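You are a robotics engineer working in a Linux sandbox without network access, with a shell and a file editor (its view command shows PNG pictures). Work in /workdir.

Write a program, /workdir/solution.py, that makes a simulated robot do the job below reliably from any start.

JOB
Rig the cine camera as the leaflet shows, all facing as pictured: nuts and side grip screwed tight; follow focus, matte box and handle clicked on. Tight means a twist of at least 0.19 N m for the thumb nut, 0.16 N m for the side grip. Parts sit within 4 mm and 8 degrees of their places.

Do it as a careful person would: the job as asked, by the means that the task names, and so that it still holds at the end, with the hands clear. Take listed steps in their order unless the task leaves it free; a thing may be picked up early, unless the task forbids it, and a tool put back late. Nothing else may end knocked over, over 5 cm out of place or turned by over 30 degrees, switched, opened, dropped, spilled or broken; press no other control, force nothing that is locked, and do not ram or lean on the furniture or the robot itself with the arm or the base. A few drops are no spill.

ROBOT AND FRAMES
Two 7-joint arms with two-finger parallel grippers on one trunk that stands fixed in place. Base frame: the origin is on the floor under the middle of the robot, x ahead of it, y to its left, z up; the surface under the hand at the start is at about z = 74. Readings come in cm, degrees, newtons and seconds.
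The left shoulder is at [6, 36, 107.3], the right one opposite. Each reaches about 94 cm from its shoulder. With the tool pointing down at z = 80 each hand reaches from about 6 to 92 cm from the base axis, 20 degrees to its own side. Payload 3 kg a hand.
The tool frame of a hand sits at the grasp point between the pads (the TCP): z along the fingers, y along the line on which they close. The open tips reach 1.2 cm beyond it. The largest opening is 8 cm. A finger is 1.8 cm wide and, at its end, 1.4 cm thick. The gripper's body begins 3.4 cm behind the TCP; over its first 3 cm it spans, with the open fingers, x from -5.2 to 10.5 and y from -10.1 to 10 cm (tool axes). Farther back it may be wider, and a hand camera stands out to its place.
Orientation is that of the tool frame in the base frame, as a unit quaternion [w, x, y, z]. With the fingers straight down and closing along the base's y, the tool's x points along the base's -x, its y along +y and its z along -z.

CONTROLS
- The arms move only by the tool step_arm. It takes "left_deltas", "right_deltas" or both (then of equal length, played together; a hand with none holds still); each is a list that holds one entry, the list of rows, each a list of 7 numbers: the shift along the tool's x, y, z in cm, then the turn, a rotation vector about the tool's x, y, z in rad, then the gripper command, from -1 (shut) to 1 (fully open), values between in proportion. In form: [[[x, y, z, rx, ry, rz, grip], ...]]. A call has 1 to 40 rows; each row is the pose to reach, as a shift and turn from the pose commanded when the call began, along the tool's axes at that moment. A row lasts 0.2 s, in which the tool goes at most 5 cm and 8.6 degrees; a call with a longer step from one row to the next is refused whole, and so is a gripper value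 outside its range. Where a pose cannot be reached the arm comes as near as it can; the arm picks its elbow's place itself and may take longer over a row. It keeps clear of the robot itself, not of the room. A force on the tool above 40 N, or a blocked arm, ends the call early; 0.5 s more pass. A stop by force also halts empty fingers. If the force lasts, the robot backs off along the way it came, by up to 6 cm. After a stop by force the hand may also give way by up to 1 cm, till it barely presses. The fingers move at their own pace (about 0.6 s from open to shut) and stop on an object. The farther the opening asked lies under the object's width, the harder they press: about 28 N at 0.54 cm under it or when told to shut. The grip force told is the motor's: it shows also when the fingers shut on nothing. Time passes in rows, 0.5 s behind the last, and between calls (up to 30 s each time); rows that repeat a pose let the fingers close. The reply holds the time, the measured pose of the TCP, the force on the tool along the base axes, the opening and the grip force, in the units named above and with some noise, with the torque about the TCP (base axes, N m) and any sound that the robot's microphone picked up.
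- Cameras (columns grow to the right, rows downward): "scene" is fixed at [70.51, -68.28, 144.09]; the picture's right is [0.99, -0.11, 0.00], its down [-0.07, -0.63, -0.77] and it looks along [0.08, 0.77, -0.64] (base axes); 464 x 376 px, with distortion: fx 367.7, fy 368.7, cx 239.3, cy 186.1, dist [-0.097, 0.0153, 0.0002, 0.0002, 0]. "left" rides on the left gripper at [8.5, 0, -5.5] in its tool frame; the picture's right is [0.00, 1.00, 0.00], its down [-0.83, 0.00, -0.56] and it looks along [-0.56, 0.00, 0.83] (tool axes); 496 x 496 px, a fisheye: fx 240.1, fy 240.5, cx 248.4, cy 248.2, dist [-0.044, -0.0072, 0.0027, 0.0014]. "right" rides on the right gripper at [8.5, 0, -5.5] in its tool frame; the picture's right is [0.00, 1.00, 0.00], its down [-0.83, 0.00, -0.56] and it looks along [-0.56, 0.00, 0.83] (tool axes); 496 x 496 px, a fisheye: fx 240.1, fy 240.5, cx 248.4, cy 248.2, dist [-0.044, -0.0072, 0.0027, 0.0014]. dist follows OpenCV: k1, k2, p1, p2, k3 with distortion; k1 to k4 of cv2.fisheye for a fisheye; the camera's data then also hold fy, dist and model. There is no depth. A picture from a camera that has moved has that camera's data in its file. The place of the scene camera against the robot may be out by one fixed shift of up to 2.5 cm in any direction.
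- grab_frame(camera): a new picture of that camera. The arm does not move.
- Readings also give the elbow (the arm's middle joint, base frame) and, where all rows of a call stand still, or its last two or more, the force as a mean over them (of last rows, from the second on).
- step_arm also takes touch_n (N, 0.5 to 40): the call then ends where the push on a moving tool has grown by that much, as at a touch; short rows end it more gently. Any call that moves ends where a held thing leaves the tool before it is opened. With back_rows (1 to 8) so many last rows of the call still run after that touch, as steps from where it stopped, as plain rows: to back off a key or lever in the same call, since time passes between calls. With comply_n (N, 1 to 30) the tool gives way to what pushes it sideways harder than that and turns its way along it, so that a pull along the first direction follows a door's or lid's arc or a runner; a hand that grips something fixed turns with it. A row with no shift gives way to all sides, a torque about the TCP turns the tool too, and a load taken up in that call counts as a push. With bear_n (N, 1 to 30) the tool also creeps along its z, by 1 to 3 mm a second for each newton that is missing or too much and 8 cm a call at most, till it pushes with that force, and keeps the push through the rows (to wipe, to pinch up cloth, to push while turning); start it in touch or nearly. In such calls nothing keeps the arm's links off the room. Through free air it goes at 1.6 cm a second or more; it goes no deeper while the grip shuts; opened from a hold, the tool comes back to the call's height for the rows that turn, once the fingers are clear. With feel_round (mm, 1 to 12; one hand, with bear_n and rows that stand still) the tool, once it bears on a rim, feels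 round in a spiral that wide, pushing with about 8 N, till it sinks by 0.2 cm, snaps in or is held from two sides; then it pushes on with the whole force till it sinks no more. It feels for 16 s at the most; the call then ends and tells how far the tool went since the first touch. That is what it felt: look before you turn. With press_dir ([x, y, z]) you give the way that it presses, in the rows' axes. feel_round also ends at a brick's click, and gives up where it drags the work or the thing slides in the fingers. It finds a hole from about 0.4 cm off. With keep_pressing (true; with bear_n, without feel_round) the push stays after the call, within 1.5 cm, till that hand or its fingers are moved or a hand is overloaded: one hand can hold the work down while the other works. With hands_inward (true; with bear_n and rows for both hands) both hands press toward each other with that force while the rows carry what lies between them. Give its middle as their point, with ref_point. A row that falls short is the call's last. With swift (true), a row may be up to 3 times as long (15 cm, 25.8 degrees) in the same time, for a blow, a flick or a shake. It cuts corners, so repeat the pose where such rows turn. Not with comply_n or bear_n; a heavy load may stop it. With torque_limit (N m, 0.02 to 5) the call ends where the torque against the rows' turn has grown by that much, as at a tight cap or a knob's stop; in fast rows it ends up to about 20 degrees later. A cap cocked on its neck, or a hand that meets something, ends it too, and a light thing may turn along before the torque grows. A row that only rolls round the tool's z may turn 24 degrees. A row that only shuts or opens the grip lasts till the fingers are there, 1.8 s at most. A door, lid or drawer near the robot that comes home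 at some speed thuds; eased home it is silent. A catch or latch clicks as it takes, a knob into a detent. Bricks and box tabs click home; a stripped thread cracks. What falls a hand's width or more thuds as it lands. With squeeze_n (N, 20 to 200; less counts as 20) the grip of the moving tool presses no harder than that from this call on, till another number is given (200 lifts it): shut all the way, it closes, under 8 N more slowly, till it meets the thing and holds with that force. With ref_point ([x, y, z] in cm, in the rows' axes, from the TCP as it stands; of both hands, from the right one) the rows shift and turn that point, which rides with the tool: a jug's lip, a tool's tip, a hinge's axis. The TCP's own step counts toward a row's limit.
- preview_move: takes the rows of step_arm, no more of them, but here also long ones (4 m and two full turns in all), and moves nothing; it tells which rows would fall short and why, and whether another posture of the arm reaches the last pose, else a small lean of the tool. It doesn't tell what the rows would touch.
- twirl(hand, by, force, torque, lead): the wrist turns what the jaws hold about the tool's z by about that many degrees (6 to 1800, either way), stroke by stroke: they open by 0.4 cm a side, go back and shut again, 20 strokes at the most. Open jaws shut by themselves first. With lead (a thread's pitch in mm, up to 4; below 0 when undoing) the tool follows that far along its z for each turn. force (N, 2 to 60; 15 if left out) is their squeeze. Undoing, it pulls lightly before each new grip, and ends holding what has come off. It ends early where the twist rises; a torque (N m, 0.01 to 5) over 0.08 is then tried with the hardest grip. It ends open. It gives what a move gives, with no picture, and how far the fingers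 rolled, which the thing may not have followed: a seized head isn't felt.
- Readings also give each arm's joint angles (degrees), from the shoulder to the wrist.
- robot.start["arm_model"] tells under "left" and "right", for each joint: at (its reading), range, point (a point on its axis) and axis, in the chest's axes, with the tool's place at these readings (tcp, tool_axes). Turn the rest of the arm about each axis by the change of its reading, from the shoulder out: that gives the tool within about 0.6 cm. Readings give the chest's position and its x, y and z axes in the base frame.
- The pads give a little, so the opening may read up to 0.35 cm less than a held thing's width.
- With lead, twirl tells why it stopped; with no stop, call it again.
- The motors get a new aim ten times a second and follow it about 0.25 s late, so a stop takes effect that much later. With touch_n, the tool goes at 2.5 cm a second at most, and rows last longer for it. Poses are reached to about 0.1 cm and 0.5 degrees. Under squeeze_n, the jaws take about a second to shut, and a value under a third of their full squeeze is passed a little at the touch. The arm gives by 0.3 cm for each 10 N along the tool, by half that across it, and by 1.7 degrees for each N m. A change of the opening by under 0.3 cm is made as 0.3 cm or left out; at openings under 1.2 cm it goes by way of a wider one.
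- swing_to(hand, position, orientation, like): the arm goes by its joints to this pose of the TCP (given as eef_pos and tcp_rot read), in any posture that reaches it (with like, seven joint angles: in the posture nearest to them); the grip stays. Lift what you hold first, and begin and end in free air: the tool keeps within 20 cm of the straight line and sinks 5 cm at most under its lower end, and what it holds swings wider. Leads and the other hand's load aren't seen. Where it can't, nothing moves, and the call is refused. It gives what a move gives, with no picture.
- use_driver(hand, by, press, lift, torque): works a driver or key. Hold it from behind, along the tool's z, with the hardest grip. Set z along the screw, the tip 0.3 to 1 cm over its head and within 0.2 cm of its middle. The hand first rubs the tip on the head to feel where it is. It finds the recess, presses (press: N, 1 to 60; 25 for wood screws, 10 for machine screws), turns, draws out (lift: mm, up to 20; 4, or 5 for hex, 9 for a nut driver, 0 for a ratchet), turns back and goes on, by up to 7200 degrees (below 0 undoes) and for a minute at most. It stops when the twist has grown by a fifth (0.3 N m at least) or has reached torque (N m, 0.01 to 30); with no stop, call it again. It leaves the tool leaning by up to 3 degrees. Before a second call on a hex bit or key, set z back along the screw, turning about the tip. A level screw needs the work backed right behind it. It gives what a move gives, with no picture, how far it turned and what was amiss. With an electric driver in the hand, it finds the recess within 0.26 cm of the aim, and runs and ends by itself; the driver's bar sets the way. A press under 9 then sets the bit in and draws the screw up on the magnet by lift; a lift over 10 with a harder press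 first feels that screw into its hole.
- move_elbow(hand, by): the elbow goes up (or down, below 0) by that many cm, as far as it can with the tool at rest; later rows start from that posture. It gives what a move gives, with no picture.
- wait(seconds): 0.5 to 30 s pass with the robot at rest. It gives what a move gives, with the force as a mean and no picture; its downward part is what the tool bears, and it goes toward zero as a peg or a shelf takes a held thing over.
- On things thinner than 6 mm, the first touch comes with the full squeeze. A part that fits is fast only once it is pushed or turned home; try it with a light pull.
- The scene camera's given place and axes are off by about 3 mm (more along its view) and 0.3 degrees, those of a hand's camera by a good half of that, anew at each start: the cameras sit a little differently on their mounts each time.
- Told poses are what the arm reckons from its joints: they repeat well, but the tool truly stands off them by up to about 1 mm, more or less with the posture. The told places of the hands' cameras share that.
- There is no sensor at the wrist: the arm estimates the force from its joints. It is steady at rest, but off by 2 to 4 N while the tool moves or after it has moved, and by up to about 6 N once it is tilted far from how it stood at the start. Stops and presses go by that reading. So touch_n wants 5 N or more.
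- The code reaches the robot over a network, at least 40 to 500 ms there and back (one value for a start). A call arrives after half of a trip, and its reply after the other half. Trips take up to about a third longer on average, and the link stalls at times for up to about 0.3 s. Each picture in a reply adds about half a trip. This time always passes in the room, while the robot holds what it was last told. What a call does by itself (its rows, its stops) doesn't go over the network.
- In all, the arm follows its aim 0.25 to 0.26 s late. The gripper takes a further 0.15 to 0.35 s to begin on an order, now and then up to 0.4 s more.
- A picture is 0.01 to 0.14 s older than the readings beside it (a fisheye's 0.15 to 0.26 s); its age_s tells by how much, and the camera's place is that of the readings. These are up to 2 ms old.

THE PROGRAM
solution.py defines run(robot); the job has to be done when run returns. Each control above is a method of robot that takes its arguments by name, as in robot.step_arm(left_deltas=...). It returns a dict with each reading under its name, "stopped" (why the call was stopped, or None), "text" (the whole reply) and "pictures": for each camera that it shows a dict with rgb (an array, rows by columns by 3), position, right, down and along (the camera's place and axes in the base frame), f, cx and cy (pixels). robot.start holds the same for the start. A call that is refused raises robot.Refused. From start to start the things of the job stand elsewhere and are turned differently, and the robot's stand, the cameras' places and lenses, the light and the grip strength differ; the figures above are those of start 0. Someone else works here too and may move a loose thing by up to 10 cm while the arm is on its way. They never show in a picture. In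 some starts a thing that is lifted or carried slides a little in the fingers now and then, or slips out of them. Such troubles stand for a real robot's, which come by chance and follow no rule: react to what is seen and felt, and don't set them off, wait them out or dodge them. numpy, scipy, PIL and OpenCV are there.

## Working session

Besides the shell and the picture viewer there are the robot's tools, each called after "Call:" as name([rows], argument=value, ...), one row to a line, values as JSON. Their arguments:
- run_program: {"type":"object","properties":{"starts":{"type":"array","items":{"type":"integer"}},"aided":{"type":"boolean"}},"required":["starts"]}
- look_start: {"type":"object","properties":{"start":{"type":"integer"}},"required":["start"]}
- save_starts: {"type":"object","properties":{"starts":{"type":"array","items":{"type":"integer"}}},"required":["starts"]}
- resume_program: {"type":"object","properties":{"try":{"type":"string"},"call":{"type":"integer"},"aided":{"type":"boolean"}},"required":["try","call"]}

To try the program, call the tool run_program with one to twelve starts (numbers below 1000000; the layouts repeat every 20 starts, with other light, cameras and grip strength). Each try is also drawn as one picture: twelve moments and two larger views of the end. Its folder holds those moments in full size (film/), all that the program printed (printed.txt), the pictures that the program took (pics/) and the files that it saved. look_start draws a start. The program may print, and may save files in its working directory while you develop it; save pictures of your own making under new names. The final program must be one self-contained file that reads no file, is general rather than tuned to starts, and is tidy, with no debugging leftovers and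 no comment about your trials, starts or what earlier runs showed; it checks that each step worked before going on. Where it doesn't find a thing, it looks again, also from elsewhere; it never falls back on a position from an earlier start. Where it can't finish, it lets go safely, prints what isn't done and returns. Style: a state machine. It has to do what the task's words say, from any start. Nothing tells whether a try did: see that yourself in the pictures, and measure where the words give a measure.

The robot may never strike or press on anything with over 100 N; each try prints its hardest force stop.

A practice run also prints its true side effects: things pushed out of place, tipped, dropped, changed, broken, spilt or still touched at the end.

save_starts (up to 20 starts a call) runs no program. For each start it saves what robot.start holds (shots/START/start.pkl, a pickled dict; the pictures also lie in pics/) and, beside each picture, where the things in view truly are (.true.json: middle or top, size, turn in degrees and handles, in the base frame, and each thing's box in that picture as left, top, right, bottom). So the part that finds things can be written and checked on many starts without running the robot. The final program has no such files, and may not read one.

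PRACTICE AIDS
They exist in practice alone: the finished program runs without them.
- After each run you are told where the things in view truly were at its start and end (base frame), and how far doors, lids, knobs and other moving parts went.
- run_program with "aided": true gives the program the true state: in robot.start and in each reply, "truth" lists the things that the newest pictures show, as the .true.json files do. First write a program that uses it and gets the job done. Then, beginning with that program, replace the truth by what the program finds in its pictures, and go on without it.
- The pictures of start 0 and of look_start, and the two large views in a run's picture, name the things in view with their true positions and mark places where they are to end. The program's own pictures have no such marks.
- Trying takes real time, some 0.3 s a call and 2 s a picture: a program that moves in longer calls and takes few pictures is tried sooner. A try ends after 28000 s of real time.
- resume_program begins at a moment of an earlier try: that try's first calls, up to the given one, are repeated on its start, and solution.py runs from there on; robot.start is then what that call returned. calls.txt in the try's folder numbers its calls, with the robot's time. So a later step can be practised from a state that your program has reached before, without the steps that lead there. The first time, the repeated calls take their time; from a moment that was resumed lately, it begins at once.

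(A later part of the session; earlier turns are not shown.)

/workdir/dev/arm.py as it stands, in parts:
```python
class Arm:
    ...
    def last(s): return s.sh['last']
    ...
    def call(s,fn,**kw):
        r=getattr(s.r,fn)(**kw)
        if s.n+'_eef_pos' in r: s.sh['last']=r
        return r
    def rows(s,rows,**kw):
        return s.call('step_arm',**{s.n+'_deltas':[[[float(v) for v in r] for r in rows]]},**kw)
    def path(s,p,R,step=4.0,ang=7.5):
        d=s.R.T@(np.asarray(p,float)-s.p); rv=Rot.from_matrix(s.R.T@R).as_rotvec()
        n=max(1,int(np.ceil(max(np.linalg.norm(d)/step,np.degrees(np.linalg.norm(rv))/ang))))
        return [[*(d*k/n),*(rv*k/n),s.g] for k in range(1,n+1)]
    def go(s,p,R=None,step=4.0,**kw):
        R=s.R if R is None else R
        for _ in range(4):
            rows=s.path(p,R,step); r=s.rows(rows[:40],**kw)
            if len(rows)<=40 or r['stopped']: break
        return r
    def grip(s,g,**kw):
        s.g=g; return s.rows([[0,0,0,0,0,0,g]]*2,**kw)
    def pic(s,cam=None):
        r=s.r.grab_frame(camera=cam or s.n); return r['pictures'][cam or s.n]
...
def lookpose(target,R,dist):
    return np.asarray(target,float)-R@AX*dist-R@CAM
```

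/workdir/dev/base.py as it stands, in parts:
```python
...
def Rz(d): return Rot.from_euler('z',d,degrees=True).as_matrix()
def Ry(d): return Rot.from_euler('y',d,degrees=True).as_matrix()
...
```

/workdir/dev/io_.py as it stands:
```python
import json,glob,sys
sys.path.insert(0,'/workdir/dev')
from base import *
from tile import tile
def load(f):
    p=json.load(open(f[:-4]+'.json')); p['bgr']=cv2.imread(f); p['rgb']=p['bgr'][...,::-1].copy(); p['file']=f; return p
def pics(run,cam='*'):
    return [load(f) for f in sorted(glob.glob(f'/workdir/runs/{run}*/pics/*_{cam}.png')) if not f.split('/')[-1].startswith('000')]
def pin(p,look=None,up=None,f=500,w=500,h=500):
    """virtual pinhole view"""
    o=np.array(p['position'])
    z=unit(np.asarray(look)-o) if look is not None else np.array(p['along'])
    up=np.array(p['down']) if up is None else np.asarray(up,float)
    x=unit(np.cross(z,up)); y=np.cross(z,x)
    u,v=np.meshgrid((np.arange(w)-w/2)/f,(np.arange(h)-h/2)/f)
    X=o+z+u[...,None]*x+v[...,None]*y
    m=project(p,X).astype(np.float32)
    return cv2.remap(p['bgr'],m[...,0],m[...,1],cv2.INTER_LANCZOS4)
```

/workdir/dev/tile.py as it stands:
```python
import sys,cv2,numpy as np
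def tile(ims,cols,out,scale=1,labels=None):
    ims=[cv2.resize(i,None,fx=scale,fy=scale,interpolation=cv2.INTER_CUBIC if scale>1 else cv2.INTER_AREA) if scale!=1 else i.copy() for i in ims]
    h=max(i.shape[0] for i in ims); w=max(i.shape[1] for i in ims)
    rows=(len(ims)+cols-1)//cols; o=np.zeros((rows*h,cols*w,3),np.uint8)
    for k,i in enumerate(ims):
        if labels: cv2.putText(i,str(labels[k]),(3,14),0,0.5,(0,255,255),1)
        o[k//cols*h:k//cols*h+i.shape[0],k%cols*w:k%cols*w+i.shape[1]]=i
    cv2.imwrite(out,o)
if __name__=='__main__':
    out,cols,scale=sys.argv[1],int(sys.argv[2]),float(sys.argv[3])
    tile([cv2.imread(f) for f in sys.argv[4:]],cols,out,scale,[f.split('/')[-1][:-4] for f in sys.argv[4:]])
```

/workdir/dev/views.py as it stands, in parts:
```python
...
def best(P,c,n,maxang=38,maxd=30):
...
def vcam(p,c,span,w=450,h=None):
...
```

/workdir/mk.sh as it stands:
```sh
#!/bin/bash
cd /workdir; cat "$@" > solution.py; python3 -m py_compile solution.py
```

```bash
cd /workdir; mkdir -p src; cat > src/00_head.py <<'EOF'
"""Rig the cine camera as the leaflet shows.

Every part is a small 3-D model.  The models are fitted to the edges in the hand
cameras' pictures, on the table and in the fingers, and a state machine takes
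the parts through the leaflet's steps.  Lengths are cm; a pose is a 4x4 matrix.
"""
import itertools

import cv2
import numpy as np
from scipy.spatial.transform import Rotation


# ---------------------------------------------------------------- geometry

def unit(v):
    v = np.asarray(v, float)
    return v / (np.linalg.norm(v, axis=-1, keepdims=True) + 1e-12)


def turn(axis, degrees):
    return Rotation.from_euler(axis, degrees, degrees=True).as_matrix()


def pose(at=(0, 0, 0), rot=None):
    m = np.eye(4)
    m[:3, 3] = at
    if rot is not None:
        m[:3, :3] = rot
    return m


def inverse(m):
    return pose(-m[:3, :3].T @ m[:3, 3], m[:3, :3].T)


def apply(m, points):
    return np.asarray(points, float) @ m[:3, :3].T + m[:3, 3]


def shifted(m, by):
    return pose(m[:3, 3] + by, m[:3, :3])


def nudged(m, twist):
    """The pose shifted by twist[:3] and turned about its origin by twist[3:]."""
    return pose(m[:3, 3] + twist[:3], Rotation.from_rotvec(twist[3:]).as_matrix() @ m[:3, :3])


def twist_between(a, b):
    """The twist that nudges pose a into pose b."""
    return np.r_[b[:3, 3] - a[:3, 3], Rotation.from_matrix(b[:3, :3] @ a[:3, :3].T).as_rotvec()]


def gap_between(a, b):
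    """Distance (cm) and angle (degrees) between two poses."""
    twist = twist_between(a, b)
    return np.linalg.norm(twist[:3]), np.degrees(np.linalg.norm(twist[3:]))


def heading(m):
    return np.degrees(np.arctan2(m[1, 0], m[0, 0]))


def wrap(degrees):
    return (degrees + 180) % 360 - 180


UP = np.array([0.0, 0.0, 1.0])
DOWN = np.diag([-1.0, 1.0, -1.0])


EOF
cat > src/10_shape.py <<'EOF'
# ---------------------------------------------------------------- shapes

class Solid:
    """A convex body, lofted through rings of corners."""

    def __init__(self, rings, paint):
        rings = np.asarray(rings, float)
        levels, sides = rings.shape[:2]
        self.paint = paint
        self.corners = rings.reshape(-1, 3)
        self.centre = (self.corners.min(0) + self.corners.max(0)) / 2
        self.radius = np.linalg.norm(self.corners - self.centre, axis=1).max()
        ahead = np.roll(rings, -1, axis=1)
        walls = np.cross(ahead[1:] - rings[:-1], rings[1:] - ahead[:-1]).reshape(-1, 3)
        caps = np.cross(rings, ahead).sum(1)[[0, -1]]
        normals = unit(np.vstack([walls, caps]))
        anchors = np.vstack([rings[:-1].reshape(-1, 3), rings[0, 0], rings[-1, 0]])
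        outward = np.sign(((anchors - self.corners.mean(0)) * normals).sum(1))
        self.normals = normals * outward[:, None]
        self.offsets = (self.normals * anchors).sum(1)
        edges = []
        for level, side in itertools.product(range(levels), range(sides)):
            here = level * sides + side
            below = here - sides if level else len(walls)
            above = here if level < levels - 1 else len(walls) + 1
            edges.append((here, level * sides + (side + 1) % sides, below, above))
            if level < levels - 1:
                edges.append((here, here + sides, here, level * sides + (side - 1) % sides))
        self.edges = np.array(edges)

    def hit(self, origin, rays):
        """Distance along each ray to the body (inf for a miss), and the face met."""
        slope = rays @ self.normals.T
        slope[np.abs(slope) < 1e-9] = 1e-9
        reach = (self.offsets - self.normals @ origin) / slope
        entry = np.where(slope < 0, reach, -np.inf)
        face = entry.argmax(1)
        near = entry[np.arange(len(rays)), face]
        far = np.where(slope > 0, reach, np.inf).min(1)
        return np.where((near < far) & (near > 0), near, np.inf), face


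class Shape:
    """A union of solids, with points spread along its edges."""

    def __init__(self, solids, spacing=0.25):
        self.solids = solids
        self.corners = np.vstack([s.corners for s in solids])
        self.low, self.high = self.corners.min(0), self.corners.max(0)
        self.centre = (self.low + self.high) / 2
        self.radius = np.linalg.norm(self.corners - self.centre, axis=1).max()
        ends, faces, owner, first = [], [], [], 0
        for k, solid in enumerate(solids):
            ends.append(solid.edges[:, :2] + first)
            faces.append(solid.normals[solid.edges[:, 2:]])
            owner += [k] * len(solid.edges)
            first += len(solid.corners)
        ends = np.vstack(ends)
        span = self.corners[ends[:, 1]] - self.corners[ends[:, 0]]
        counts = np.maximum(1, np.round(np.linalg.norm(span, axis=1) / spacing)).astype(int)
        edge = np.repeat(np.arange(len(ends)), counts)
        self.ends = ends[edge]
        self.share = np.concatenate([(np.arange(n) + 0.5) / n for n in counts])[:, None]
        self.points = self.corners[self.ends[:, 0]] + self.share * span[edge]
        self.tangents = unit(span[edge])
        self.faces = np.vstack(faces)[edge]
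        self.sharp = (self.faces[:, 0] * self.faces[:, 1]).sum(1) < 0.8
        self.owner = np.array(owner)[edge]


def box(x0, x1, y0, y1, z0, z1, paint):
    return Solid([[(x0, y0, z), (x1, y0, z), (x1, y1, z), (x0, y1, z)] for z in (z0, z1)], paint)


def lathe(axis, u, v, profile, paint, sides=20):
    """A body of revolution; u and v place its axis, profile lists (height, radius)."""
    angle = (np.arange(sides) + 0.5) * 2 * np.pi / sides
    grow = 2 / (1 + np.cos(np.pi / sides))
    order = {"x": [2, 0, 1], "y": [0, 2, 1], "z": [0, 1, 2]}[axis]
    rings = [np.c_[u + grow * r * np.cos(angle), v + grow * r * np.sin(angle), np.full(sides, h)]
             for h, r in profile]
    return Solid(np.array(rings)[..., order], paint)


def rod(axis, u, v, h0, h1, radius, paint, sides=20):
    return lathe(axis, u, v, [(h0, radius), (h1, radius)], paint, sides)


def prism(axis, outline, h0, h1, paint):
    order = {"x": [2, 0, 1], "y": [0, 2, 1], "z": [0, 1, 2]}[axis]
    return Solid(np.array([[(*p, h) for p in outline] for h in (h0, h1)])[..., order], paint)


def cast(bodies, origin, rays):
    """Trace rays through (shape, pose) pairs: depth, body, solid, normal and paint met."""
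    depth = np.full(len(rays), np.inf)
    body, part, paint = (np.full(len(rays), -1) for _ in range(3))
    normal = np.zeros_like(rays)

    def passing(centre, radius, start, directions):
        to = centre - start
        return directions @ to > np.sqrt(to @ to - radius ** 2) if to @ to > radius ** 2 \
            else np.ones(len(directions), bool)

    for b, (shape, place) in enumerate(bodies):
        near = np.flatnonzero(passing(apply(place, shape.centre), shape.radius, origin, rays))
        if not len(near):
            continue
        start, local = apply(inverse(place), origin), rays[near] @ place[:3, :3]
        for k, solid in enumerate(shape.solids):
            some = np.flatnonzero(passing(solid.centre, solid.radius, start, local))
            if not len(some):
                continue
            reach, face = solid.hit(start, local[some])
            closer = reach < depth[near[some]]
            at = near[some[closer]]
            depth[at], body[at], part[at], paint[at] = reach[closer], b, k, solid.paint
            normal[at] = solid.normals[face[closer]] @ place[:3, :3].T
    return depth, body, part, normal, paint


EOF
cat > src/20_models.py <<'EOF'
# ---------------------------------------------------------------- the parts
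# All parts share the rig's axes: the lens looks along -x, the side grip is at -y.

BLACK, SLATE, GREY, WHITE, STEEL, RED, BLUE, ORANGE, TEAL, WOOD, HOLE, GLASS, SCREEN, FINGER, GROUND = range(15)
BOTH = (-1, 1)


def rod_base():
    solids = [box(-10.45, 13.25, -4.9, 4.9, 0.3, 0.95, SLATE),
              box(9.45, 12.6, -9.1, -4.9, 0.3, 0.95, SLATE),
              rod("z", 11.0, -7.4, 0.95, 2.1, 0.3, STEEL, 12),
              box(-2.05, 6.9, -5.2, 5.2, 0.95, 4.0, BLACK),
              box(8.3, 13.0, -3.9, 3.9, 0.95, 4.01, BLACK)]
    for s in BOTH:
        solids += [rod("x", s * 3.0, 2.6, -13.05, -2.05, 0.75, STEEL, 16),
                   rod("x", s * 3.0, 2.6, 6.9, 8.3, 0.75, STEEL, 16),
                   rod("z", 4.85, s * 4.2, 4.0, 13.02, 0.301, STEEL, 12),
                   box(-1.55, 6.45, s * 2.85, s * 3.15, 4.0, 4.55, BLACK),
                   box(8.65, 12.65, s * 2.8, s * 3.1, 4.01, 5.4, BLUE)]
        solids += [rod("x", s * 3.0, 2.6, x - 0.15, x + 0.15, 0.98, RED, 16) for x in (-11.01, -8.55, -5.9, -3.45)]
    solids += [box(-1.85, -1.55, -3.15, 3.15, 4.0, 4.55, BLACK), box(6.45, 6.75, -3.15, 3.15, 4.0, 4.55, BLACK),
               box(8.35, 8.65, -3.1, 3.1, 4.01, 5.4, BLUE), box(12.65, 12.95, -3.1, 3.1, 4.01, 5.4, BLUE)]
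    return solids


def follow_focus():
    return [box(-0.8, 0.8, -4.5, 4.4, 1.6, 2.4, BLACK),
            box(-0.8, 0.8, 3.75, 4.4, 0.4, 1.6, BLACK),
            box(-0.8, 0.8, -2.25, 2.25, 0.9, 1.6, BLACK),
            box(-0.8, 0.8, -4.5, -3.75, 0.4, 1.6, BLACK),
            box(-1.3, 1.3, -5.9, -4.5, 0, 4.45, BLACK),
            rod("y", 0, 2.9, -6.35, -5.9, 2.1, WHITE),
            rod("y", 0, 2.9, -7.75, -6.35, 1.55, BLACK),
            rod("y", 0, 2.9, -7.79, -7.75, 0.75, RED),
            rod("x", -3.4, 4.1, -0.45, 0.45, 1.15, BLUE),
            box(0.45, 0.8, -4.5, -3.45, 2.4, 4.3, BLACK)]


def cine_camera():
    solids = [box(-4, 4, -2.7, 2.7, 0, 7, WHITE),
              rod("x", 0, 3.9, -8.3, -4, 2.25, BLACK), rod("x", 0, 3.9, -8.65, -8.3, 2.26, RED),
              rod("x", 0, 3.9, -9.3, -8.65, 2.25, BLACK)]
    return solids + [rod("y", -2.4, 2.5, -2.75, -2.7, 0.45, RED, 12)]


def matte_box():
    solids = [box(-0.9, 2.6, -4.3, 4.3, 2.2, 2.7, BLACK),
              prism("z", [(-0.9, -4.3), (-2.5, -5.3), (-2.5, 5.3), (-0.9, 4.3)], 2.2, 2.7, BLACK),
              box(-2.5, -0.9, -5.15, 5.15, 10.3, 10.55, BLACK),
              box(-2.25, -1.85, -4.2, 4.2, 10.55, 10.58, WHITE),
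              box(-0.05, 1.55, -2.21, 2.21, 0.5, 2.2, BLACK),
              box(1.55, 2.55, -1.8, 1.8, 0, 2.2, BLACK)]
    for s in BOTH:
        solids += [box(-0.9, 2.6, s * 3.9, s * 4.3, 2.7, 10.5, BLACK),
                   prism("z", [(-0.9, s * 4.3), (-2.5, s * 5.3), (-2.55, s * 5.1), (-0.9, s * 4.05)], 2.7, 10.3, BLACK),
                   box(-0.05, 1.55, s * 3.75, s * 4.5, 0.45, 2.2, BLACK)]
        solids += [box(x0, x1, s * 3.3, s * 3.9, 2.7, 10.5, BLACK) for x0, x1 in ((-0.9, -0.4), (0.35, 1.35), (2.1, 2.6))]
    return solids


def filter_frame(paint):
    return [box(-0.3, 0.3, -3.8, 3.8, 0, 0.9, paint), box(-0.3, 0.3, -3.8, 3.8, 6.9, 7.8, paint),
            box(-0.3, 0.3, -3.8, -2.9, 0.9, 6.9, paint), box(-0.3, 0.3, 2.9, 3.8, 0.9, 6.9, paint),
            box(-0.3, 0.3, -1.3, 1.3, 7.8, 10.4, paint), box(-1 / 10, 1 / 10, -2.9, 2.9, 0.9, 6.9, GLASS)]


def battery():
    return [box(-1.9, 1.9, -2.7, 2.7, 0, 5.4, BLACK), box(-1.9, 1.9, -2.7, 2.7, 5.4, 7.2, BLUE)]


def top_plate():
    solids = [box(-3.5, 3.5, -5.3, 5.3, 0, 0.7, SLATE),
              box(1.55, 2.45, -0.45, 0.45, 0.7, 1.7, STEEL), box(-2.7, -1.8, 3.55, 4.45, 0.7, 1.7, STEEL)]
    return solids + [rod("z", 2.0, s * 4.2, 0.7, 0.7 + 1 / 100, 0.36, HOLE, 12) for s in BOTH]


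def cage_post():
    return [rod("z", 0, 0, 0, 7.2, 0.8, RED), rod("z", 0, 0, 7.2, 7.2 + 1 / 100, 0.38, HOLE, 12)]


def thumb_nut():
    return [rod("z", 0, 0, 0, 0.4, 0.7, STEEL), rod("z", 0, 0, 0.4, 1.5, 1.25, WHITE),
            rod("z", 0, 0, 1.5, 1.5 + 1 / 100, 0.33, HOLE, 12)]


def side_grip():
    return [rod("z", 0, 0, 0, 1.2, 1.15, STEEL),
            lathe("z", 0, 0, [(1.2, 1.25), (2.6, 1.5), (5, 1.55), (7, 1.5), (8.5, 1.3), (8.8, 1.0)], WOOD)]


def microphone():
    return [box(-1.0, 1.0, -1.1, 1.1, 0, 1.9, BLACK), rod("x", 0, 2.85, -0.7, 3.3, 0.95, GREY),
            lathe("x", 0, 2.85, [(-3.3, 0.71), (-3.0, 1.15), (-0.7, 1.15)], BLACK)]


def top_handle():
    return [box(-1.1, 1.1, -1.11, 1.11, 0, 3.2, BLACK), box(-1.5, 1.6, -1.0, 1.0, 3.2, 5.0, BLACK),
            box(-6.9, -1.5, -1.01, 1.01, 3.2, 5.0, WOOD), box(-7.4, -6.9, -1.0, 1.0, 3.2, 5.0, BLACK),
            box(-0.45, 0.45, -0.45, 0.45, 5.0, 6.0, STEEL)]


def field_monitor():
    return [box(-1.1, 1.1, -1.11, 1.11, 0, 1.7, BLACK), box(-0.7, 0.71, -4.4, 4.4, 1.7, 7.2, BLACK),
            box(0.71, 0.71 + 1 / 100, -3.9, 3.9, 2.8, 6.7, SCREEN)]


EOF
cat > src/30_view.py <<'EOF'
# ---------------------------------------------------------------- pictures

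class View:
    """One picture with its camera.  `place` has the columns right, down, along."""

    def __init__(self, picture):
        self.place = pose(picture["position"], Rotation.from_matrix(
            np.array([picture["right"], picture["down"], picture["along"]], float).T).as_matrix())
        self.focal = np.array([picture["f"], picture.get("fy", picture["f"])])
        self.middle = np.array([picture["cx"], picture["cy"]])
        self.dist = np.asarray(picture["dist"], float)
        self.rgb = np.asarray(picture["rgb"], np.float32)

    def bend(self, angle):
        a2, k = angle * angle, self.dist
        return 1 + a2 * (k[0] + a2 * (k[1] + a2 * (k[2] + a2 * k[3])))

    def project(self, points):
        c = (points - self.place[:3, 3]) @ self.place[:3, :3]
        off = np.hypot(c[..., 0], c[..., 1]) + 1e-9
        angle = np.arctan2(off, c[..., 2])
        return c[..., :2] * (angle * self.bend(np.minimum(angle, 1.3)) / off)[..., None] * self.focal + self.middle

    def rays(self, pixels):
        flat = (pixels - self.middle) / self.focal
        off = np.hypot(flat[..., 0], flat[..., 1]) + 1e-9
        angle = off
        for _ in range(6):
            angle = off / self.bend(np.minimum(angle, 1.3))
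        c = np.concatenate([flat * (np.sin(angle) / off)[..., None], np.cos(angle)[..., None]], -1)
        return c @ self.place[:3, :3].T

    def shows(self, pixels, margin=0):
        return np.linalg.norm(pixels - self.middle, axis=-1) < 238 - margin

    def sample(self, image, pixels):
        grid = pixels.reshape(-1, pixels.shape[-2], 2).astype(np.float32)
        out = cv2.remap(image, grid[..., 0], grid[..., 1], cv2.INTER_LINEAR, borderMode=cv2.BORDER_REPLICATE)
        return out.reshape(pixels.shape[:-1] + image.shape[2:])


class Outline:
    """The edge points of a body that a view shows, and the paint on either side of each."""

    def __init__(self, view, shape, place, others, most=500):
        eye = view.place[:3, 3]
        sight = shape.points - apply(inverse(place), eye)
        facing = np.einsum("nkj,nj->nk", shape.faces, sight) < 0
        rim = facing[:, 0] != facing[:, 1]
        across = np.linalg.norm(np.cross(unit(sight), shape.tangents), axis=1)
        index = np.flatnonzero((rim | (shape.sharp & facing[:, 0])) & (across > 0.2))
        if len(index) > 3 * most:
            index = index[np.linspace(0, len(index) - 1, 3 * most).astype(int)]
        points = apply(place, shape.points[index])
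        pixels = view.project(points)
        along = unit(view.project(points + 0.01 * shape.tangents[index] @ place[:3, :3].T) - pixels)
        normals = along[:, ::-1] * [1, -1]
        rays = view.rays(np.concatenate([pixels, pixels - 1.3 * normals, pixels + 1.3 * normals]))
        depth, body, part, normal, paint = (
            a.reshape(3, len(index), *a.shape[1:]) for a in cast([(shape, place)] + others, eye, rays))
        own = (body == 0) & (part == shape.owner[index])
        distance = np.linalg.norm(points - eye, axis=1)
        depth = np.minimum(depth, 1e3)
        bent = (normal[1] * normal[2]).sum(1) < 0.8
        stepped = (np.abs(depth[1] - depth[2]) > 0.6) & ((body[1] != body[2]) | (part[1] != part[2]))
        keep = view.shows(pixels, 4) & (depth[0] > distance - 0.06) & (own[1] | own[2]) \
            & ((paint[1] != paint[2]) | bent | stepped) & ~((body[1:] > 0) & (depth[1:] < distance - 0.3)).any(0)
        keep = np.flatnonzero(keep)
        if len(keep) > most:
            keep = keep[np.linspace(0, len(keep) - 1, most).astype(int)]
        self.index, self.points = index[keep], shape.points[index[keep]]
        self.pixels, self.normals = pixels[keep], normals[keep]
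        self.paints = np.where(paint[1:, keep] < 0, GROUND, paint[1:, keep]).T


EOF
cat > dev/lib.py <<'EOF'
import glob,json,sys,pickle,time
sys.path.insert(0,'/workdir/dev')
import io_, views
from tile import tile
for _f in sorted(glob.glob('/workdir/src/*.py')):
    exec(compile(open(_f).read(),_f,'exec'))
def overlay(v,bodies,c,span,w=450,g=0.6,others=(),col=(0,255,0)):
    p=dict(position=v.place[:3,3],right=v.place[:3,0],down=v.place[:3,1],along=v.place[:3,2],f=v.focal[0],fy=v.focal[1],cx=v.middle[0],cy=v.middle[1],dist=v.dist,model='fisheye',bgr=np.clip(v.rgb[...,::-1],0,255).astype(np.uint8))
    im,q=views.vcam(p,c,span,w); im=views.gam(im,g)
    for i,(s,T) in enumerate(bodies):
        o=Outline(v,s,T,[b for j,b in enumerate(bodies) if j!=i]+list(others),most=1500)
        for u in io_.project(q,apply(T,o.points)):
            if np.abs(u).max()<2000: cv2.circle(im,(int(u[0]*8),int(u[1]*8)),6,col,-1,cv2.LINE_AA,3)
    return im
EOF
cat > dev/mfit.py <<'EOF'
# model fitting: float literals in a model function are parameters (tied by value)
from lib import *
import re
SRC='/workdir/src/20_models.py'
def getsrc(name):
    s=open(SRC).read(); m=re.search(r'def %s\(.*?\n\n\n'%name,s,re.S); return m.group(0)
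NUM=re.compile(r'(?<![\w.])\d+\.\d+')
class PM:
    def __init__(s,name,args=()):
        s.name=name; s.args=args; s.src=getsrc(name); s.keys=sorted(set(NUM.findall(s.src)),key=float); s.v0=np.array([float(k) for k in s.keys]); s.v=s.v0.copy()
        s.code=compile(NUM.sub(lambda m:'_p[%d]'%s.keys.index(m.group(0)),s.src),'m','exec')
    def solids(s,v):
        g=dict(globals()); g['_p']=v; exec(s.code,g); return g[s.name](*s.args)
    def build(s):
        s.shape=Shape(s.solids(s.v),0.15); c0=s.shape.corners; D=[]
        for i in range(len(s.v)):
            v=s.v.copy(); v[i]+=1e-3; D.append((np.vstack([x.corners for x in s.solids(v)])-c0)/1e-3)
        s.D=np.array(D)
    def dpts(s,idx):
        e=s.shape.ends[idx]; f=s.shape.share[idx]; return s.D[:,e[:,0]]*(1-f)+s.D[:,e[:,1]]*f
    def text(s): return NUM.sub(lambda m:'%.2f'%s.v[s.keys.index(m.group(0))],s.src)
S=np.arange(-8,8.01,0.25)
def measure(v,o,sig):
    if not hasattr(v,'g'): v.g=np.sqrt(v.rgb+4)
    t=o.normals[:,::-1]*[-1,1]
    pr=sum(v.sample(v.g,o.pixels[:,None]+S[None,:,None]*o.normals[:,None]+k*t[:,None]) for k in (-1.5,-.5,.5,1.5))/4
    g=np.linalg.norm(pr[:,4:]-pr[:,:-4],axis=2); s=S[2:-2]
    g=cv2.GaussianBlur(g,(5,1),1.2)
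    sc=np.where((g>=np.roll(g,1,1))&(g>=np.roll(g,-1,1)),np.minimum(g,1.5+0.2*g),0)*np.exp(-.5*(s/sig)**2)
    k=np.clip(sc.argmax(1),1,len(s)-2); n=np.arange(len(k))
    a,b,c=g[n,k-1],g[n,k],g[n,k+1]; d=s[k]+0.25*np.clip(.5*(a-c)/np.minimum(a-2*b+c,-1e-6),-1,1)
    w=np.clip((b-0.25)/1.0,0,1)/(1+(d/(0.5*sig))**2)**2
    return d,w
def jac(v,X,n):
    u=v.project(X); return np.stack([((v.project(X+e*1e-3)-u)*n).sum(1)/1e-3 for e in np.eye(3)],1)
def bundle(objs,V,hand,sigs,free=None,mount=None,shape_sd=0.25,verbose=True,extra=lambda v:[]):
    """objs: list of dict(pm,T,sd(6)); V views; hand: index of mount per view"""
    pms=list({id(o['pm']):o['pm'] for o in objs}.values())
    nv=len(V); idx={}; n=0
    for pm in pms: idx[id(pm)]=n; n+=len(pm.v)
    for o in objs: o['i']=n; n+=6; o.setdefault('T0',o['T'].copy())
    im=n; n+=12; iv=n; n+=6*nv
    for v in V:
        if not hasattr(v,'p0'): v.p0=v.place.copy(); v.dv=np.zeros(6)
    mount=np.zeros((2,6)) if mount is None else mount
    for sig in sigs:
        for pm in pms: pm.build()
        H=np.zeros((n,n)); b=np.zeros(n); st=[]
        for k,v in enumerate(V):
            v.place=v.p0@nudged(np.eye(4),mount[hand[k]]+v.dv)
            for o in objs:
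                c=apply(o['T'],o['pm'].shape.centre); d=c-v.place[:3,3]
                if np.linalg.norm(d)>32 or unit(d)@v.place[:3,2]<0.55: continue
                ol=Outline(v,o['pm'].shape,o['T'],[(q['pm'].shape,q['T']) for q in objs if q is not o]+extra(v),most=700)
                if len(ol.index)<10: continue
                d,w=measure(v,ol,sig); X=apply(o['T'],ol.points); G=jac(v,X,ol.normals); w=w/0.6**2
                st.append((np.sum(w*d*d),w.sum()))
                Jp=np.einsum('pnj,nj->np',o['pm'].dpts(ol.index),G@o['T'][:3,:3])
                Jo=np.c_[G,np.cross(X-o['T'][:3,3],G)]
                Gc=G@v.place[:3,:3]; Xc=apply(inverse(v.place),X); Jc=-np.c_[Gc,np.cross(Xc,Gc)]
                J=np.c_[Jp,Jo,Jc,Jc]; i0=idx[id(o['pm'])]
                I=np.r_[i0+np.arange(Jp.shape[1]),o['i']+np.arange(6),im+6*hand[k]+np.arange(6),iv+6*k+np.arange(6)]
                H[np.ix_(I,I)]+=J.T@(J*w[:,None])*0.1; b[I]+=J.T@(w*d)*0.1
        def prior(i,x,sd):
            I=i+np.arange(len(x)); H[I,I]+=1/np.square(sd); b[I]-=x/np.square(sd)
        for pm in pms: prior(idx[id(pm)],pm.v-pm.v0,shape_sd if (free is None or pm.name in free) else 1e-4)
        for o in objs: prior(o['i'],twist_between(o['T0'],o['T']),np.array(o['sd']))
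        for h in (0,1): prior(im+6*h,mount[h],np.array([.2,.2,.2,.004,.004,.004]))
        for k,v in enumerate(V): prior(iv+6*k,v.dv,np.array([.05,.05,.05,.002,.002,.002]))
        x=np.linalg.solve(H,b); sd=np.sqrt(np.diag(np.linalg.inv(H)))
        for pm in pms: i=idx[id(pm)]; pm.v+=x[i:i+len(pm.v)]; pm.sd=sd[i:i+len(pm.v)]
        for o in objs: o['T']=nudged(o['T'],x[o['i']:o['i']+6])
        mount+=x[im:iv].reshape(2,6)
        for k,v in enumerate(V): v.dv+=x[iv+6*k:iv+6*k+6]; v.place=v.p0@nudged(np.eye(4),mount[hand[k]]+v.dv)
        st=np.array(st).sum(0)
        if verbose: print(sig,'rms %.2f w %.0f'%(np.sqrt(st[0]/st[1]),st[1]),flush=True)
    for pm in pms: pm.build()
    return mount
def report(pm): print(pm.name,' '.join('%s>%.2f%s'%(k,v,'?' if s>0.04 else '') for k,v,s in zip(pm.keys,pm.v,pm.sd)))
EOF
cat > dev/fit1.py <<'EOF'
from mfit import *
P=io_.pics('004'); V=[View(p) for p in P]; hand=[int('left' in p['file']) for p in P]
def ob(pm,c,yaw,off=(0,0,0),sd=(.15,.15,.003,.001,.001,.01)):
    T=pose(c,turn('z',yaw))@pose(off); return dict(pm=pm,T=T,sd=sd)
post=PM('cage_post'); nut=PM('thumb_nut'); s2=(.04,.04,.003,.001,.001,.0001); sx=(.04,.04,.003,.001,.001,.01)
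objs=[ob(PM('rod_base'),(55.6,-4.5,74),82,(0,1.75,0)),ob(PM('cine_camera'),(65.5,21.3,74.4),-90,(2.7,0,0)),
 ob(PM('filter_frame',(ORANGE,)),(50,29.5,74.4),-90,sd=sx),ob(PM('filter_frame',(TEAL,)),(50,34,74.4),-90,sd=sx),ob(PM('battery'),(54,17.2,74.4),-90,sd=sx),
 ob(PM('top_plate'),(50.5,-46.3,75.2),-73,sd=(.1,.1,.1,.05,.05,.01)),ob(post,(56.5,-27,74.4),0,sd=s2),ob(post,(56.5,-32,74.4),0,sd=s2),
 ob(PM('microphone'),(62,-33.6,74.4),-90),ob(PM('field_monitor'),(64.5,-43,74.4),-90,sd=sx),ob(PM('follow_focus'),(50.9,23,74.4),-90,(0,1.65,0)),
 ob(PM('matte_box'),(63,33.2,74.4),83,sd=sx),ob(nut,(46.5,-27,74.4),0,sd=s2),ob(nut,(46.5,-32.5,74.4),0,sd=s2),ob(PM('side_grip'),(51.5,-29.5,74.4),0,sd=s2),ob(PM('top_handle'),(67.5,-29,74.4),-90,(2.9,0,0))]
try:
    st=pickle.load(open('/workdir/dev/fit1.pkl','rb')); mount=st['mount']
    for v,dv in zip(V,st['dv']): v.p0=v.place.copy(); v.dv=dv
except Exception: mount=bundle(objs,V,hand,[4,3,2],free=[])
mount=bundle(objs,V,hand,[3,3,2,2,1.5,1.5,1.2],mount=mount)
print(np.round(mount,4)); print('view sd',np.round(np.std([v.dv for v in V],0),4))
done=set()
for o in objs:
    if id(o['pm']) not in done: report(o['pm']); done.add(id(o['pm']))
    print('   ',np.round(o['T'][:3,3],2),round(heading(o['T']),1))
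pickle.dump(dict(mount=mount,dv=[v.dv for v in V],places=[v.place for v in V],objs=[(o['pm'].name,o['pm'].shape.solids and o['pm'].text(),o['pm'].args,o['T']) for o in objs]),open('/workdir/dev/fit1.pkl','wb'))
EOF
cat > dev/show1.py <<'EOF'
from lib import *
P=io_.pics('004'); V=[View(p) for p in P]; st=pickle.load(open('/workdir/dev/fit1.pkl','rb'))
for v,pl in zip(V,st['places']): v.place=pl
B=[]
for name,text,args,T in st['objs']:
    g=dict(globals())
    if 'src' not in sys.argv: exec(text,g)
    B.append((Shape(g[name](*args),0.12),T))
def show(i,span,n=6,w=450,ks=None,g=0.6,c=None):
    c=apply(B[i][1],B[i][0].centre if c is None else c); ks=ks or views.best(P,c,n,maxang=50)
    return [overlay(V[k],[B[i]],c,span,w,g,others=B[:i]+B[i+1:]) for k in ks]
EOF
cd dev; time python3 fit1.py
```

```text
4 rms 1.14 w 149312
3 rms 0.78 w 158700
2 rms 0.55 w 140742
3 rms 0.71 w 175981
3 rms 0.61 w 202493
2 rms 0.43 w 187296
2 rms 0.42 w 192133
1.5 rms 0.34 w 172865
1.5 rms 0.34 w 174522
1.2 rms 0.29 w 157988
[[-0.0742 -0.065  -0.0196 -0.0015  0.0017  0.0002]
 [ 0.0371 -0.0316 -0.1954  0.0011  0.002  -0.0018]]
view sd [0.0365 0.0294 0.0388 0.0008 0.0013 0.0011]
rod_base 0.15>0.16 0.3>0.25 0.301>0.28 0.75>0.72 0.95>0.95 0.98>0.98 1.55>1.63? 1.85>1.89? 2.05>2.07? 2.1>2.20? 2.6>2.56 2.8>2.73 2.85>2.87 3.0>3.00 3.1>3.14 3.15>3.20 3.45>3.51? 3.9>3.94 4.0>3.95 4.01>3.96 4.2>4.21 4.55>4.37 4.85>4.84? 4.9>4.94 5.2>5.35 5.4>5.31 5.9>5.92? 6.45>6.53? 6.75>6.80? 6.9>6.99? 7.4>7.50? 8.3>8.26? 8.35>8.29? 8.55>8.55? 8.65>8.67? 9.1>9.05 9.45>9.37? 10.45>10.50? 11.0>10.98? 11.01>10.95? 12.6>12.48? 12.65>12.56? 12.95>13.01? 13.0>12.95? 13.02>13.05? 13.05>12.97? 13.25>13.36?
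    [53.83 -4.33 74.  ] 82.4
cine_camera 0.45>0.42 2.25>2.36 2.26>2.38 2.4>1.99 2.5>2.46 2.7>2.73 2.75>2.81 3.9>3.75 8.3>8.32 8.65>8.73 9.3>9.32
    [65.52 18.69 74.4 ] -89.8
filter_frame 0.3>0.29 0.9>0.93 1.3>1.27 2.9>2.95 3.8>3.78 6.9>7.01 7.8>7.94 10.4>10.40
    [49.99 29.56 74.4 ] -90.1
filter_frame 0.3>0.30 0.9>1.13 1.3>1.25 2.9>2.96 3.8>3.76 6.9>7.04 7.8>7.94 10.4>10.40
    [49.99 34.07 74.4 ] -90.2
battery 1.9>1.86 2.7>2.66 5.4>5.05 7.2>7.12
    [54.01 17.28 74.4 ] -90.0
top_plate 0.36>0.34 0.45>0.51 0.7>0.76 1.55>1.60 1.7>1.67 1.8>1.70 2.0>2.10 2.45>2.59 2.7>2.69 3.5>3.49 3.55>3.50 4.2>4.20 4.45>4.50 5.3>5.29
    [ 50.57 -46.16  75.15] -73.0
cage_post 0.38>0.37 0.8>0.76 7.2>7.17
    [ 56.57 -26.89  74.4 ] 0.0
    [ 56.57 -31.89  74.4 ] -0.0
microphone 0.7>0.67 0.71>1.13 0.95>0.96 1.0>0.91 1.1>1.08 1.15>1.13 1.9>1.99 2.85>2.78 3.0>3.00? 3.3>3.11
    [ 62.07 -33.68  74.4 ] -90.1
field_monitor 0.7>0.77 0.71>0.76 1.1>1.09 1.11>1.09 1.7>1.66 2.8>3.17 3.9>3.88 4.4>4.33 6.7>6.66 7.2>7.13
    [ 64.58 -42.88  74.4 ] -90.0
follow_focus 0.4>0.16 0.45>0.42 0.75>0.81 0.8>0.87 0.9>0.78? 1.15>1.04 1.3>1.33 1.55>1.55 1.6>1.33 2.1>2.09 2.25>2.17? 2.4>2.35 2.9>2.61 3.4>3.55 3.45>3.60? 3.75>3.80 4.1>4.21 4.3>4.38? 4.4>4.56 4.45>4.52 4.5>4.62 5.9>5.94 6.35>6.42 7.75>7.70 7.79>7.75
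    [52.51 23.06 74.4 ] -90.0
matte_box 0.05>0.00? 0.35>0.27 0.4>0.31 0.45>0.19? 0.5>0.18? 0.9>0.91 1.35>1.48 1.55>1.75? 1.8>1.85? 1.85>1.89 2.1>2.06 2.2>2.44 2.21>2.20? 2.25>2.36 2.5>2.50 2.55>2.51 2.6>2.63 2.7>2.62 3.3>3.27 3.75>3.83? 3.9>3.83 4.05>4.02 4.2>4.27 4.3>4.37 4.5>4.58 5.1>5.20 5.15>5.17 5.3>5.46 10.3>10.38 10.5>10.59 10.55>10.61 10.58>10.64
    [62.97 33.21 74.4 ] 82.8
thumb_nut 0.33>0.32 0.4>0.41 0.7>0.73? 1.25>1.25 1.5>1.43
    [ 46.55 -26.89  74.4 ] -0.0
    [ 46.56 -32.39  74.4 ] 0.0
side_grip 1.0>1.06 1.15>1.28 1.2>1.48 1.25>1.27 1.3>1.32 1.5>1.52 1.55>1.52 2.6>2.91? 8.5>8.58 8.8>8.78
    [ 51.57 -29.39  74.4 ] -0.0
top_handle 0.45>0.51 1.0>1.01 1.01>1.07 1.1>1.09 1.11>1.08 1.5>1.66 1.6>1.51 3.2>3.27 5.0>4.96 6.0>5.90 6.9>6.88 7.4>7.38
    [ 67.57 -31.89  74.4 ] -90.0
real	0m28.768s
user	0m48.560s
sys	0m0.651s
```

```bash
cd /workdir/dev; python3 - <<'EOF'
import re
s=open('mfit.py').read()
s=s.replace("v.g=np.sqrt(v.rgb+4)","v.g=v.rgb").replace("g=np.linalg.norm(pr[:,4:]-pr[:,:-4],axis=2); s=S[2:-2]","g=np.linalg.norm(pr[:,4:]-pr[:,:-4],axis=2)/(2*np.sqrt(pr[:,24:41].mean((1,2))+4))[:,None]; s=S[2:-2]")
open('mfit.py','w').write(s)
EOF
python3 fit1.py | grep -v '^ ' | tail -n 18 | cut -c1-900; python3 -c "
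from show1 import *
tile(show(10,14),3,'../v/a.png'); tile(show(11,16,g=.5),3,'../v/b.png')
"
```

```text
1.5 rms 0.32 w 183988
1.2 rms 0.28 w 167966
[[-0.075  -0.0658 -0.019  -0.0016  0.0018  0.0002]
view sd [0.037  0.0304 0.0392 0.0008 0.0012 0.0011]
rod_base 0.15>0.14 0.3>0.24 0.301>0.28 0.75>0.71 0.95>0.95 0.98>1.01 1.55>1.62? 1.85>1.75? 2.05>2.10? 2.1>2.21? 2.6>2.57 2.8>2.82 2.85>2.85 3.0>3.00 3.1>3.13 3.15>3.19 3.45>3.52? 3.9>3.95 4.0>3.93 4.01>3.90 4.2>4.20 4.55>4.40 4.85>4.83? 4.9>4.95 5.2>5.36 5.4>5.37 5.9>5.97? 6.45>6.49? 6.75>6.90? 6.9>6.99? 7.4>7.50? 8.3>8.25? 8.35>8.27? 8.55>8.55? 8.65>8.59? 9.1>9.05 9.45>9.36? 10.45>10.52? 11.0>10.96? 11.01>10.99? 12.6>12.47? 12.65>12.78? 12.95>12.97? 13.0>12.95? 13.02>13.05? 13.05>12.99? 13.25>13.36?
cine_camera 0.45>0.44 2.25>2.38 2.26>2.40 2.4>2.00 2.5>2.44 2.7>2.72 2.75>2.81 3.9>3.73 8.3>8.35 8.65>8.73 9.3>9.34
filter_frame 0.3>0.29 0.9>0.92 1.3>1.27 2.9>2.97 3.8>3.79 6.9>7.00 7.8>7.97 10.4>10.38
filter_frame 0.3>0.30 0.9>1.06 1.3>1.26 2.9>2.98 3.8>3.77 6.9>7.03 7.8>7.79 10.4>10.38
battery 1.9>1.86 2.7>2.67 5.4>5.05 7.2>7.12
top_plate 0.36>0.36 0.45>0.51 0.7>0.76 1.55>1.60 1.7>1.67 1.8>1.70 2.0>2.09 2.45>2.59 2.7>2.69 3.5>3.49 3.55>3.50 4.2>4.20 4.45>4.50 5.3>5.29
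cage_post 0.38>0.39 0.8>0.77 7.2>7.17
microphone 0.7>0.59 0.71>1.03 0.95>0.95 1.0>0.81 1.1>1.09 1.15>1.14 1.9>1.99 2.85>2.79 3.0>2.96? 3.3>3.20
field_monitor 0.7>0.77 0.71>0.77 1.1>1.10 1.11>1.10 1.7>1.66 2.8>2.74? 3.9>3.88 4.4>4.34 6.7>6.66 7.2>7.13
follow_focus 0.4>0.11 0.45>0.41 0.75>0.80 0.8>0.87 0.9>1.01? 1.15>1.04 1.3>1.34 1.55>1.56 1.6>2.33 2.1>2.08 2.25>2.20? 2.4>2.34 2.9>2.61 3.4>3.55 3.45>3.47? 3.75>3.80 4.1>4.19 4.3>4.36? 4.4>4.57 4.45>4.51 4.5>4.63 5.9>5.97 6.35>6.41 7.75>7.68 7.79>7.75
matte_box 0.05>0.01? 0.35>0.29 0.4>0.32 0.45>0.15? 0.5>0.15? 0.9>0.91 1.35>1.47 1.55>1.75? 1.8>1.89? 1.85>1.89 2.1>2.09 2.2>2.43 2.21>2.20? 2.25>2.33 2.5>2.50 2.55>2.51 2.6>2.65 2.7>2.63 3.3>3.26 3.75>3.83? 3.9>3.84 4.05>4.03 4.2>4.26? 4.3>4.38 4.5>4.59 5.1>5.21 5.15>5.18 5.3>5.47 10.3>10.36 10.5>10.59 10.55>10.61 10.58>10.64
thumb_nut 0.33>0.34 0.4>0.41 0.7>0.70? 1.25>1.24 1.5>1.43
side_grip 1.0>1.07 1.15>1.28 1.2>1.47 1.25>1.27 1.3>1.32 1.5>1.52 1.55>1.53 2.6>2.91? 8.5>8.58 8.8>8.79
top_handle 0.45>0.50 1.0>1.02 1.01>1.08 1.1>1.09 1.11>1.09 1.5>1.66 1.6>1.51 3.2>3.28 5.0>4.97 6.0>5.90 6.9>6.87 7.4>7.38
```

View /workdir/v/a.png

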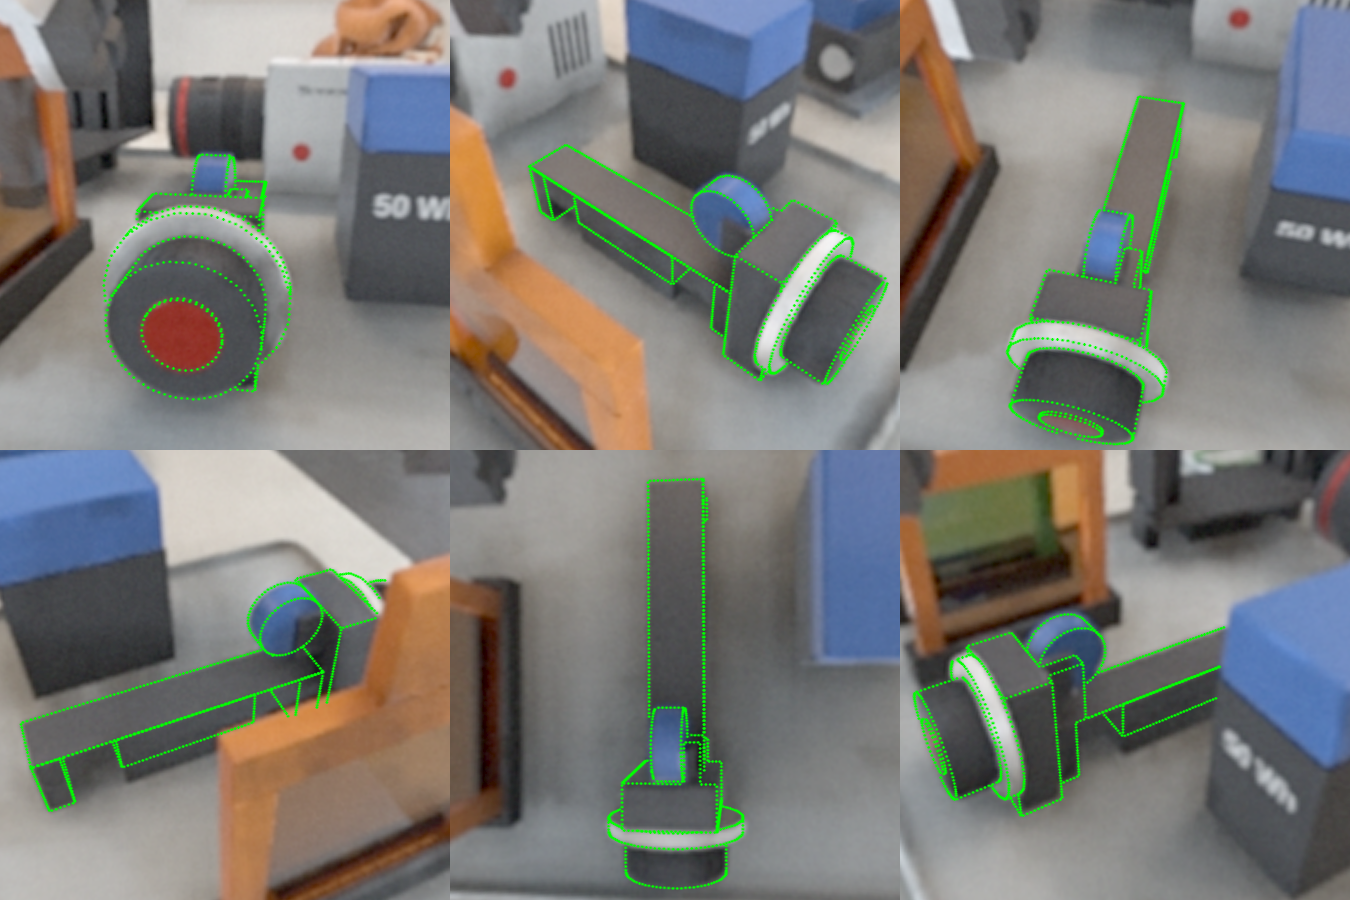

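View /workdir/v/b.png

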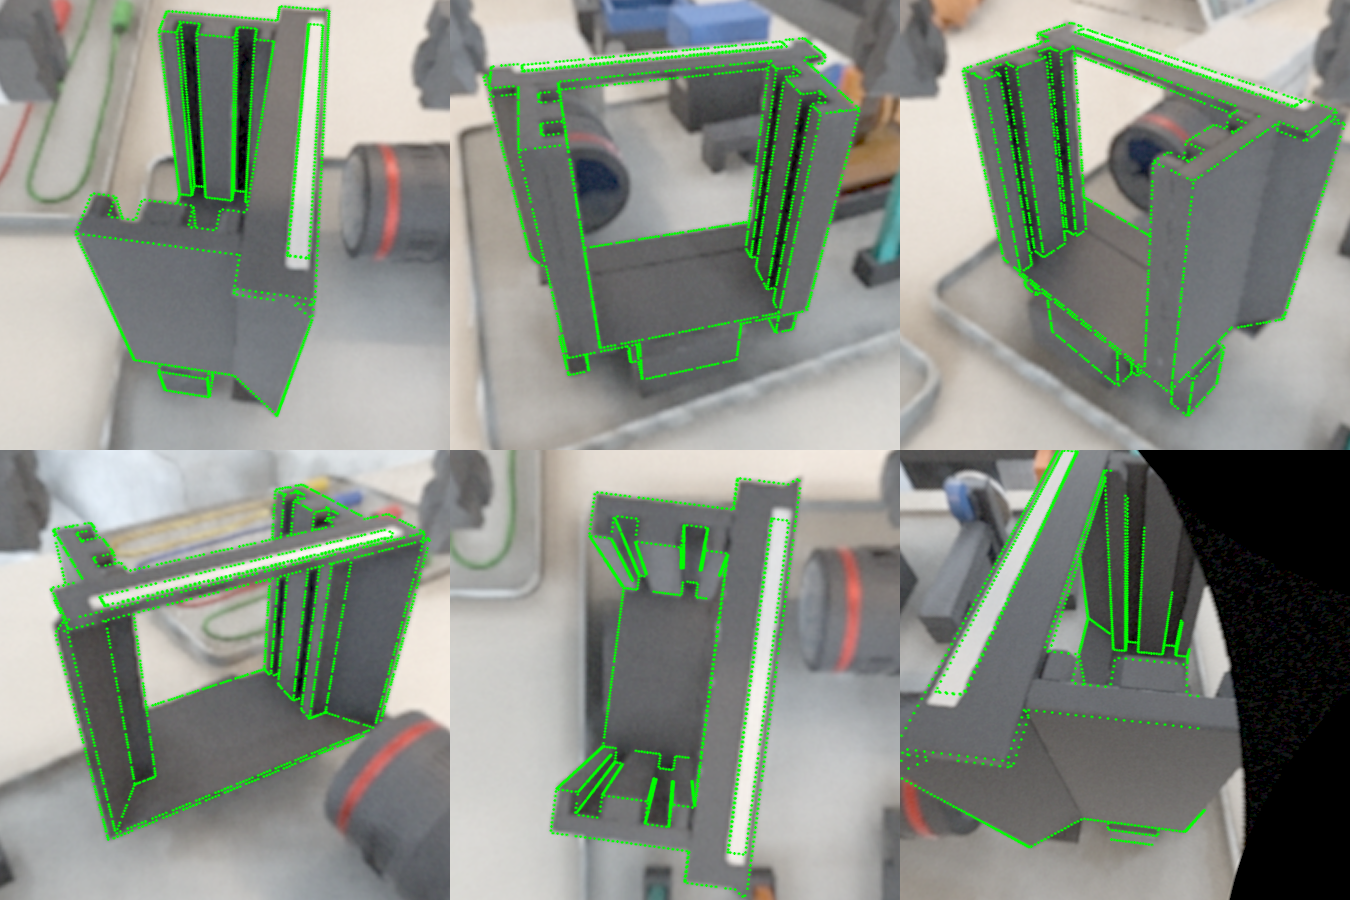

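```bash
cd /workdir; cat > dev/e3.py <<'EOF'
import time
def run(robot):
    sh={'last':robot.start}; L=Arm(robot,'left',sh); A=Arm(robot,'right',sh)
    L.go([55,8,102]); 
    R=Rz(90)@Ry(-56)@DOWN
    A.go([55,-30,108],Rz(90)@DOWN)
    A.go(lookpose([55,8,107],R,27),R); print(A.last['text'])
    log=[]
    def snap(H):
        H.pic(); log.append({k:v for k,v in sh['last'].items() if k not in('pictures','truth','text')})
    for yaw in (0,-45,-90,-180,-225):
        for k in range(2): L.go([55,8,102],Rz(yaw+(20 if k==0 and yaw<0 else 0))@DOWN)
        snap(A)
    L.go([55,8,102],Rz(-90)@DOWN)
    R=Rz(90)@Ry(-70)@DOWN
    A.go(lookpose([55,8,103],R,17),R); print(A.last['text']); snap(A)
    L.grip(-0.5); snap(A); L.grip(1)
    L.go([55,8,102],Rz(-45)@DOWN); snap(A)
    L.go([55,8,102],Rz(0)@DOWN); snap(A)
    A.go(A.p+[0,-15,5]); A.go([50,-35,105],DOWN)
    L.go([85,15,92],DOWN)
    for g in (1,0.5,0,-0.5,-1):
        L.grip(g); L.grip(g); snap(L); print(g,L.last['left_grip_width'],L.last['left_gripper_force'])
    pickle.dump(log,open('log.pkl','wb'))
    L.grip(1); L.go([55,0,95],DOWN)
    t=L.p
    for d in ([0,0,0],[.05,0,0],[.05,0,0],[.05,0,0],[0,.05,0],[0,.05,0],[0,-.05,0],[0,-.05,0],[.2,0,0],[-.2,0,0],[0,0,2],[0,0,-2],[0,0,0]):
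        p=L.p; L.rows([[*d,0,0,0,1]]); print(d,np.round(L.R.T@(L.p-p),2),np.round(np.degrees(Rot.from_matrix(DOWN.T@L.R).as_rotvec()),2),L.last['left_wrist_force'],L.last['t'])
    for k in range(3):
        L.call('wait',seconds=1); print(L.p,L.last['left_wrist_force'])
    for k in range(5):
        L.go([56,2,94],DOWN); print(L.p,np.round(np.degrees(Rot.from_matrix(DOWN.T@L.R).as_rotvec()),2))
    print(robot.preview_move(left_deltas=[[[0,0,0,0,0,-2.5,1]]]))
    print(robot.preview_move(left_deltas=[[[-50,0,0,0,0,0,1]]])['text'])
    print(robot.preview_move(left_deltas=[[[-5,0,0,0,0,0,1]]])['text'])
EOF
./mk.sh dev/base.py dev/arm.py dev/e3.py
```

```text
(no output)
```

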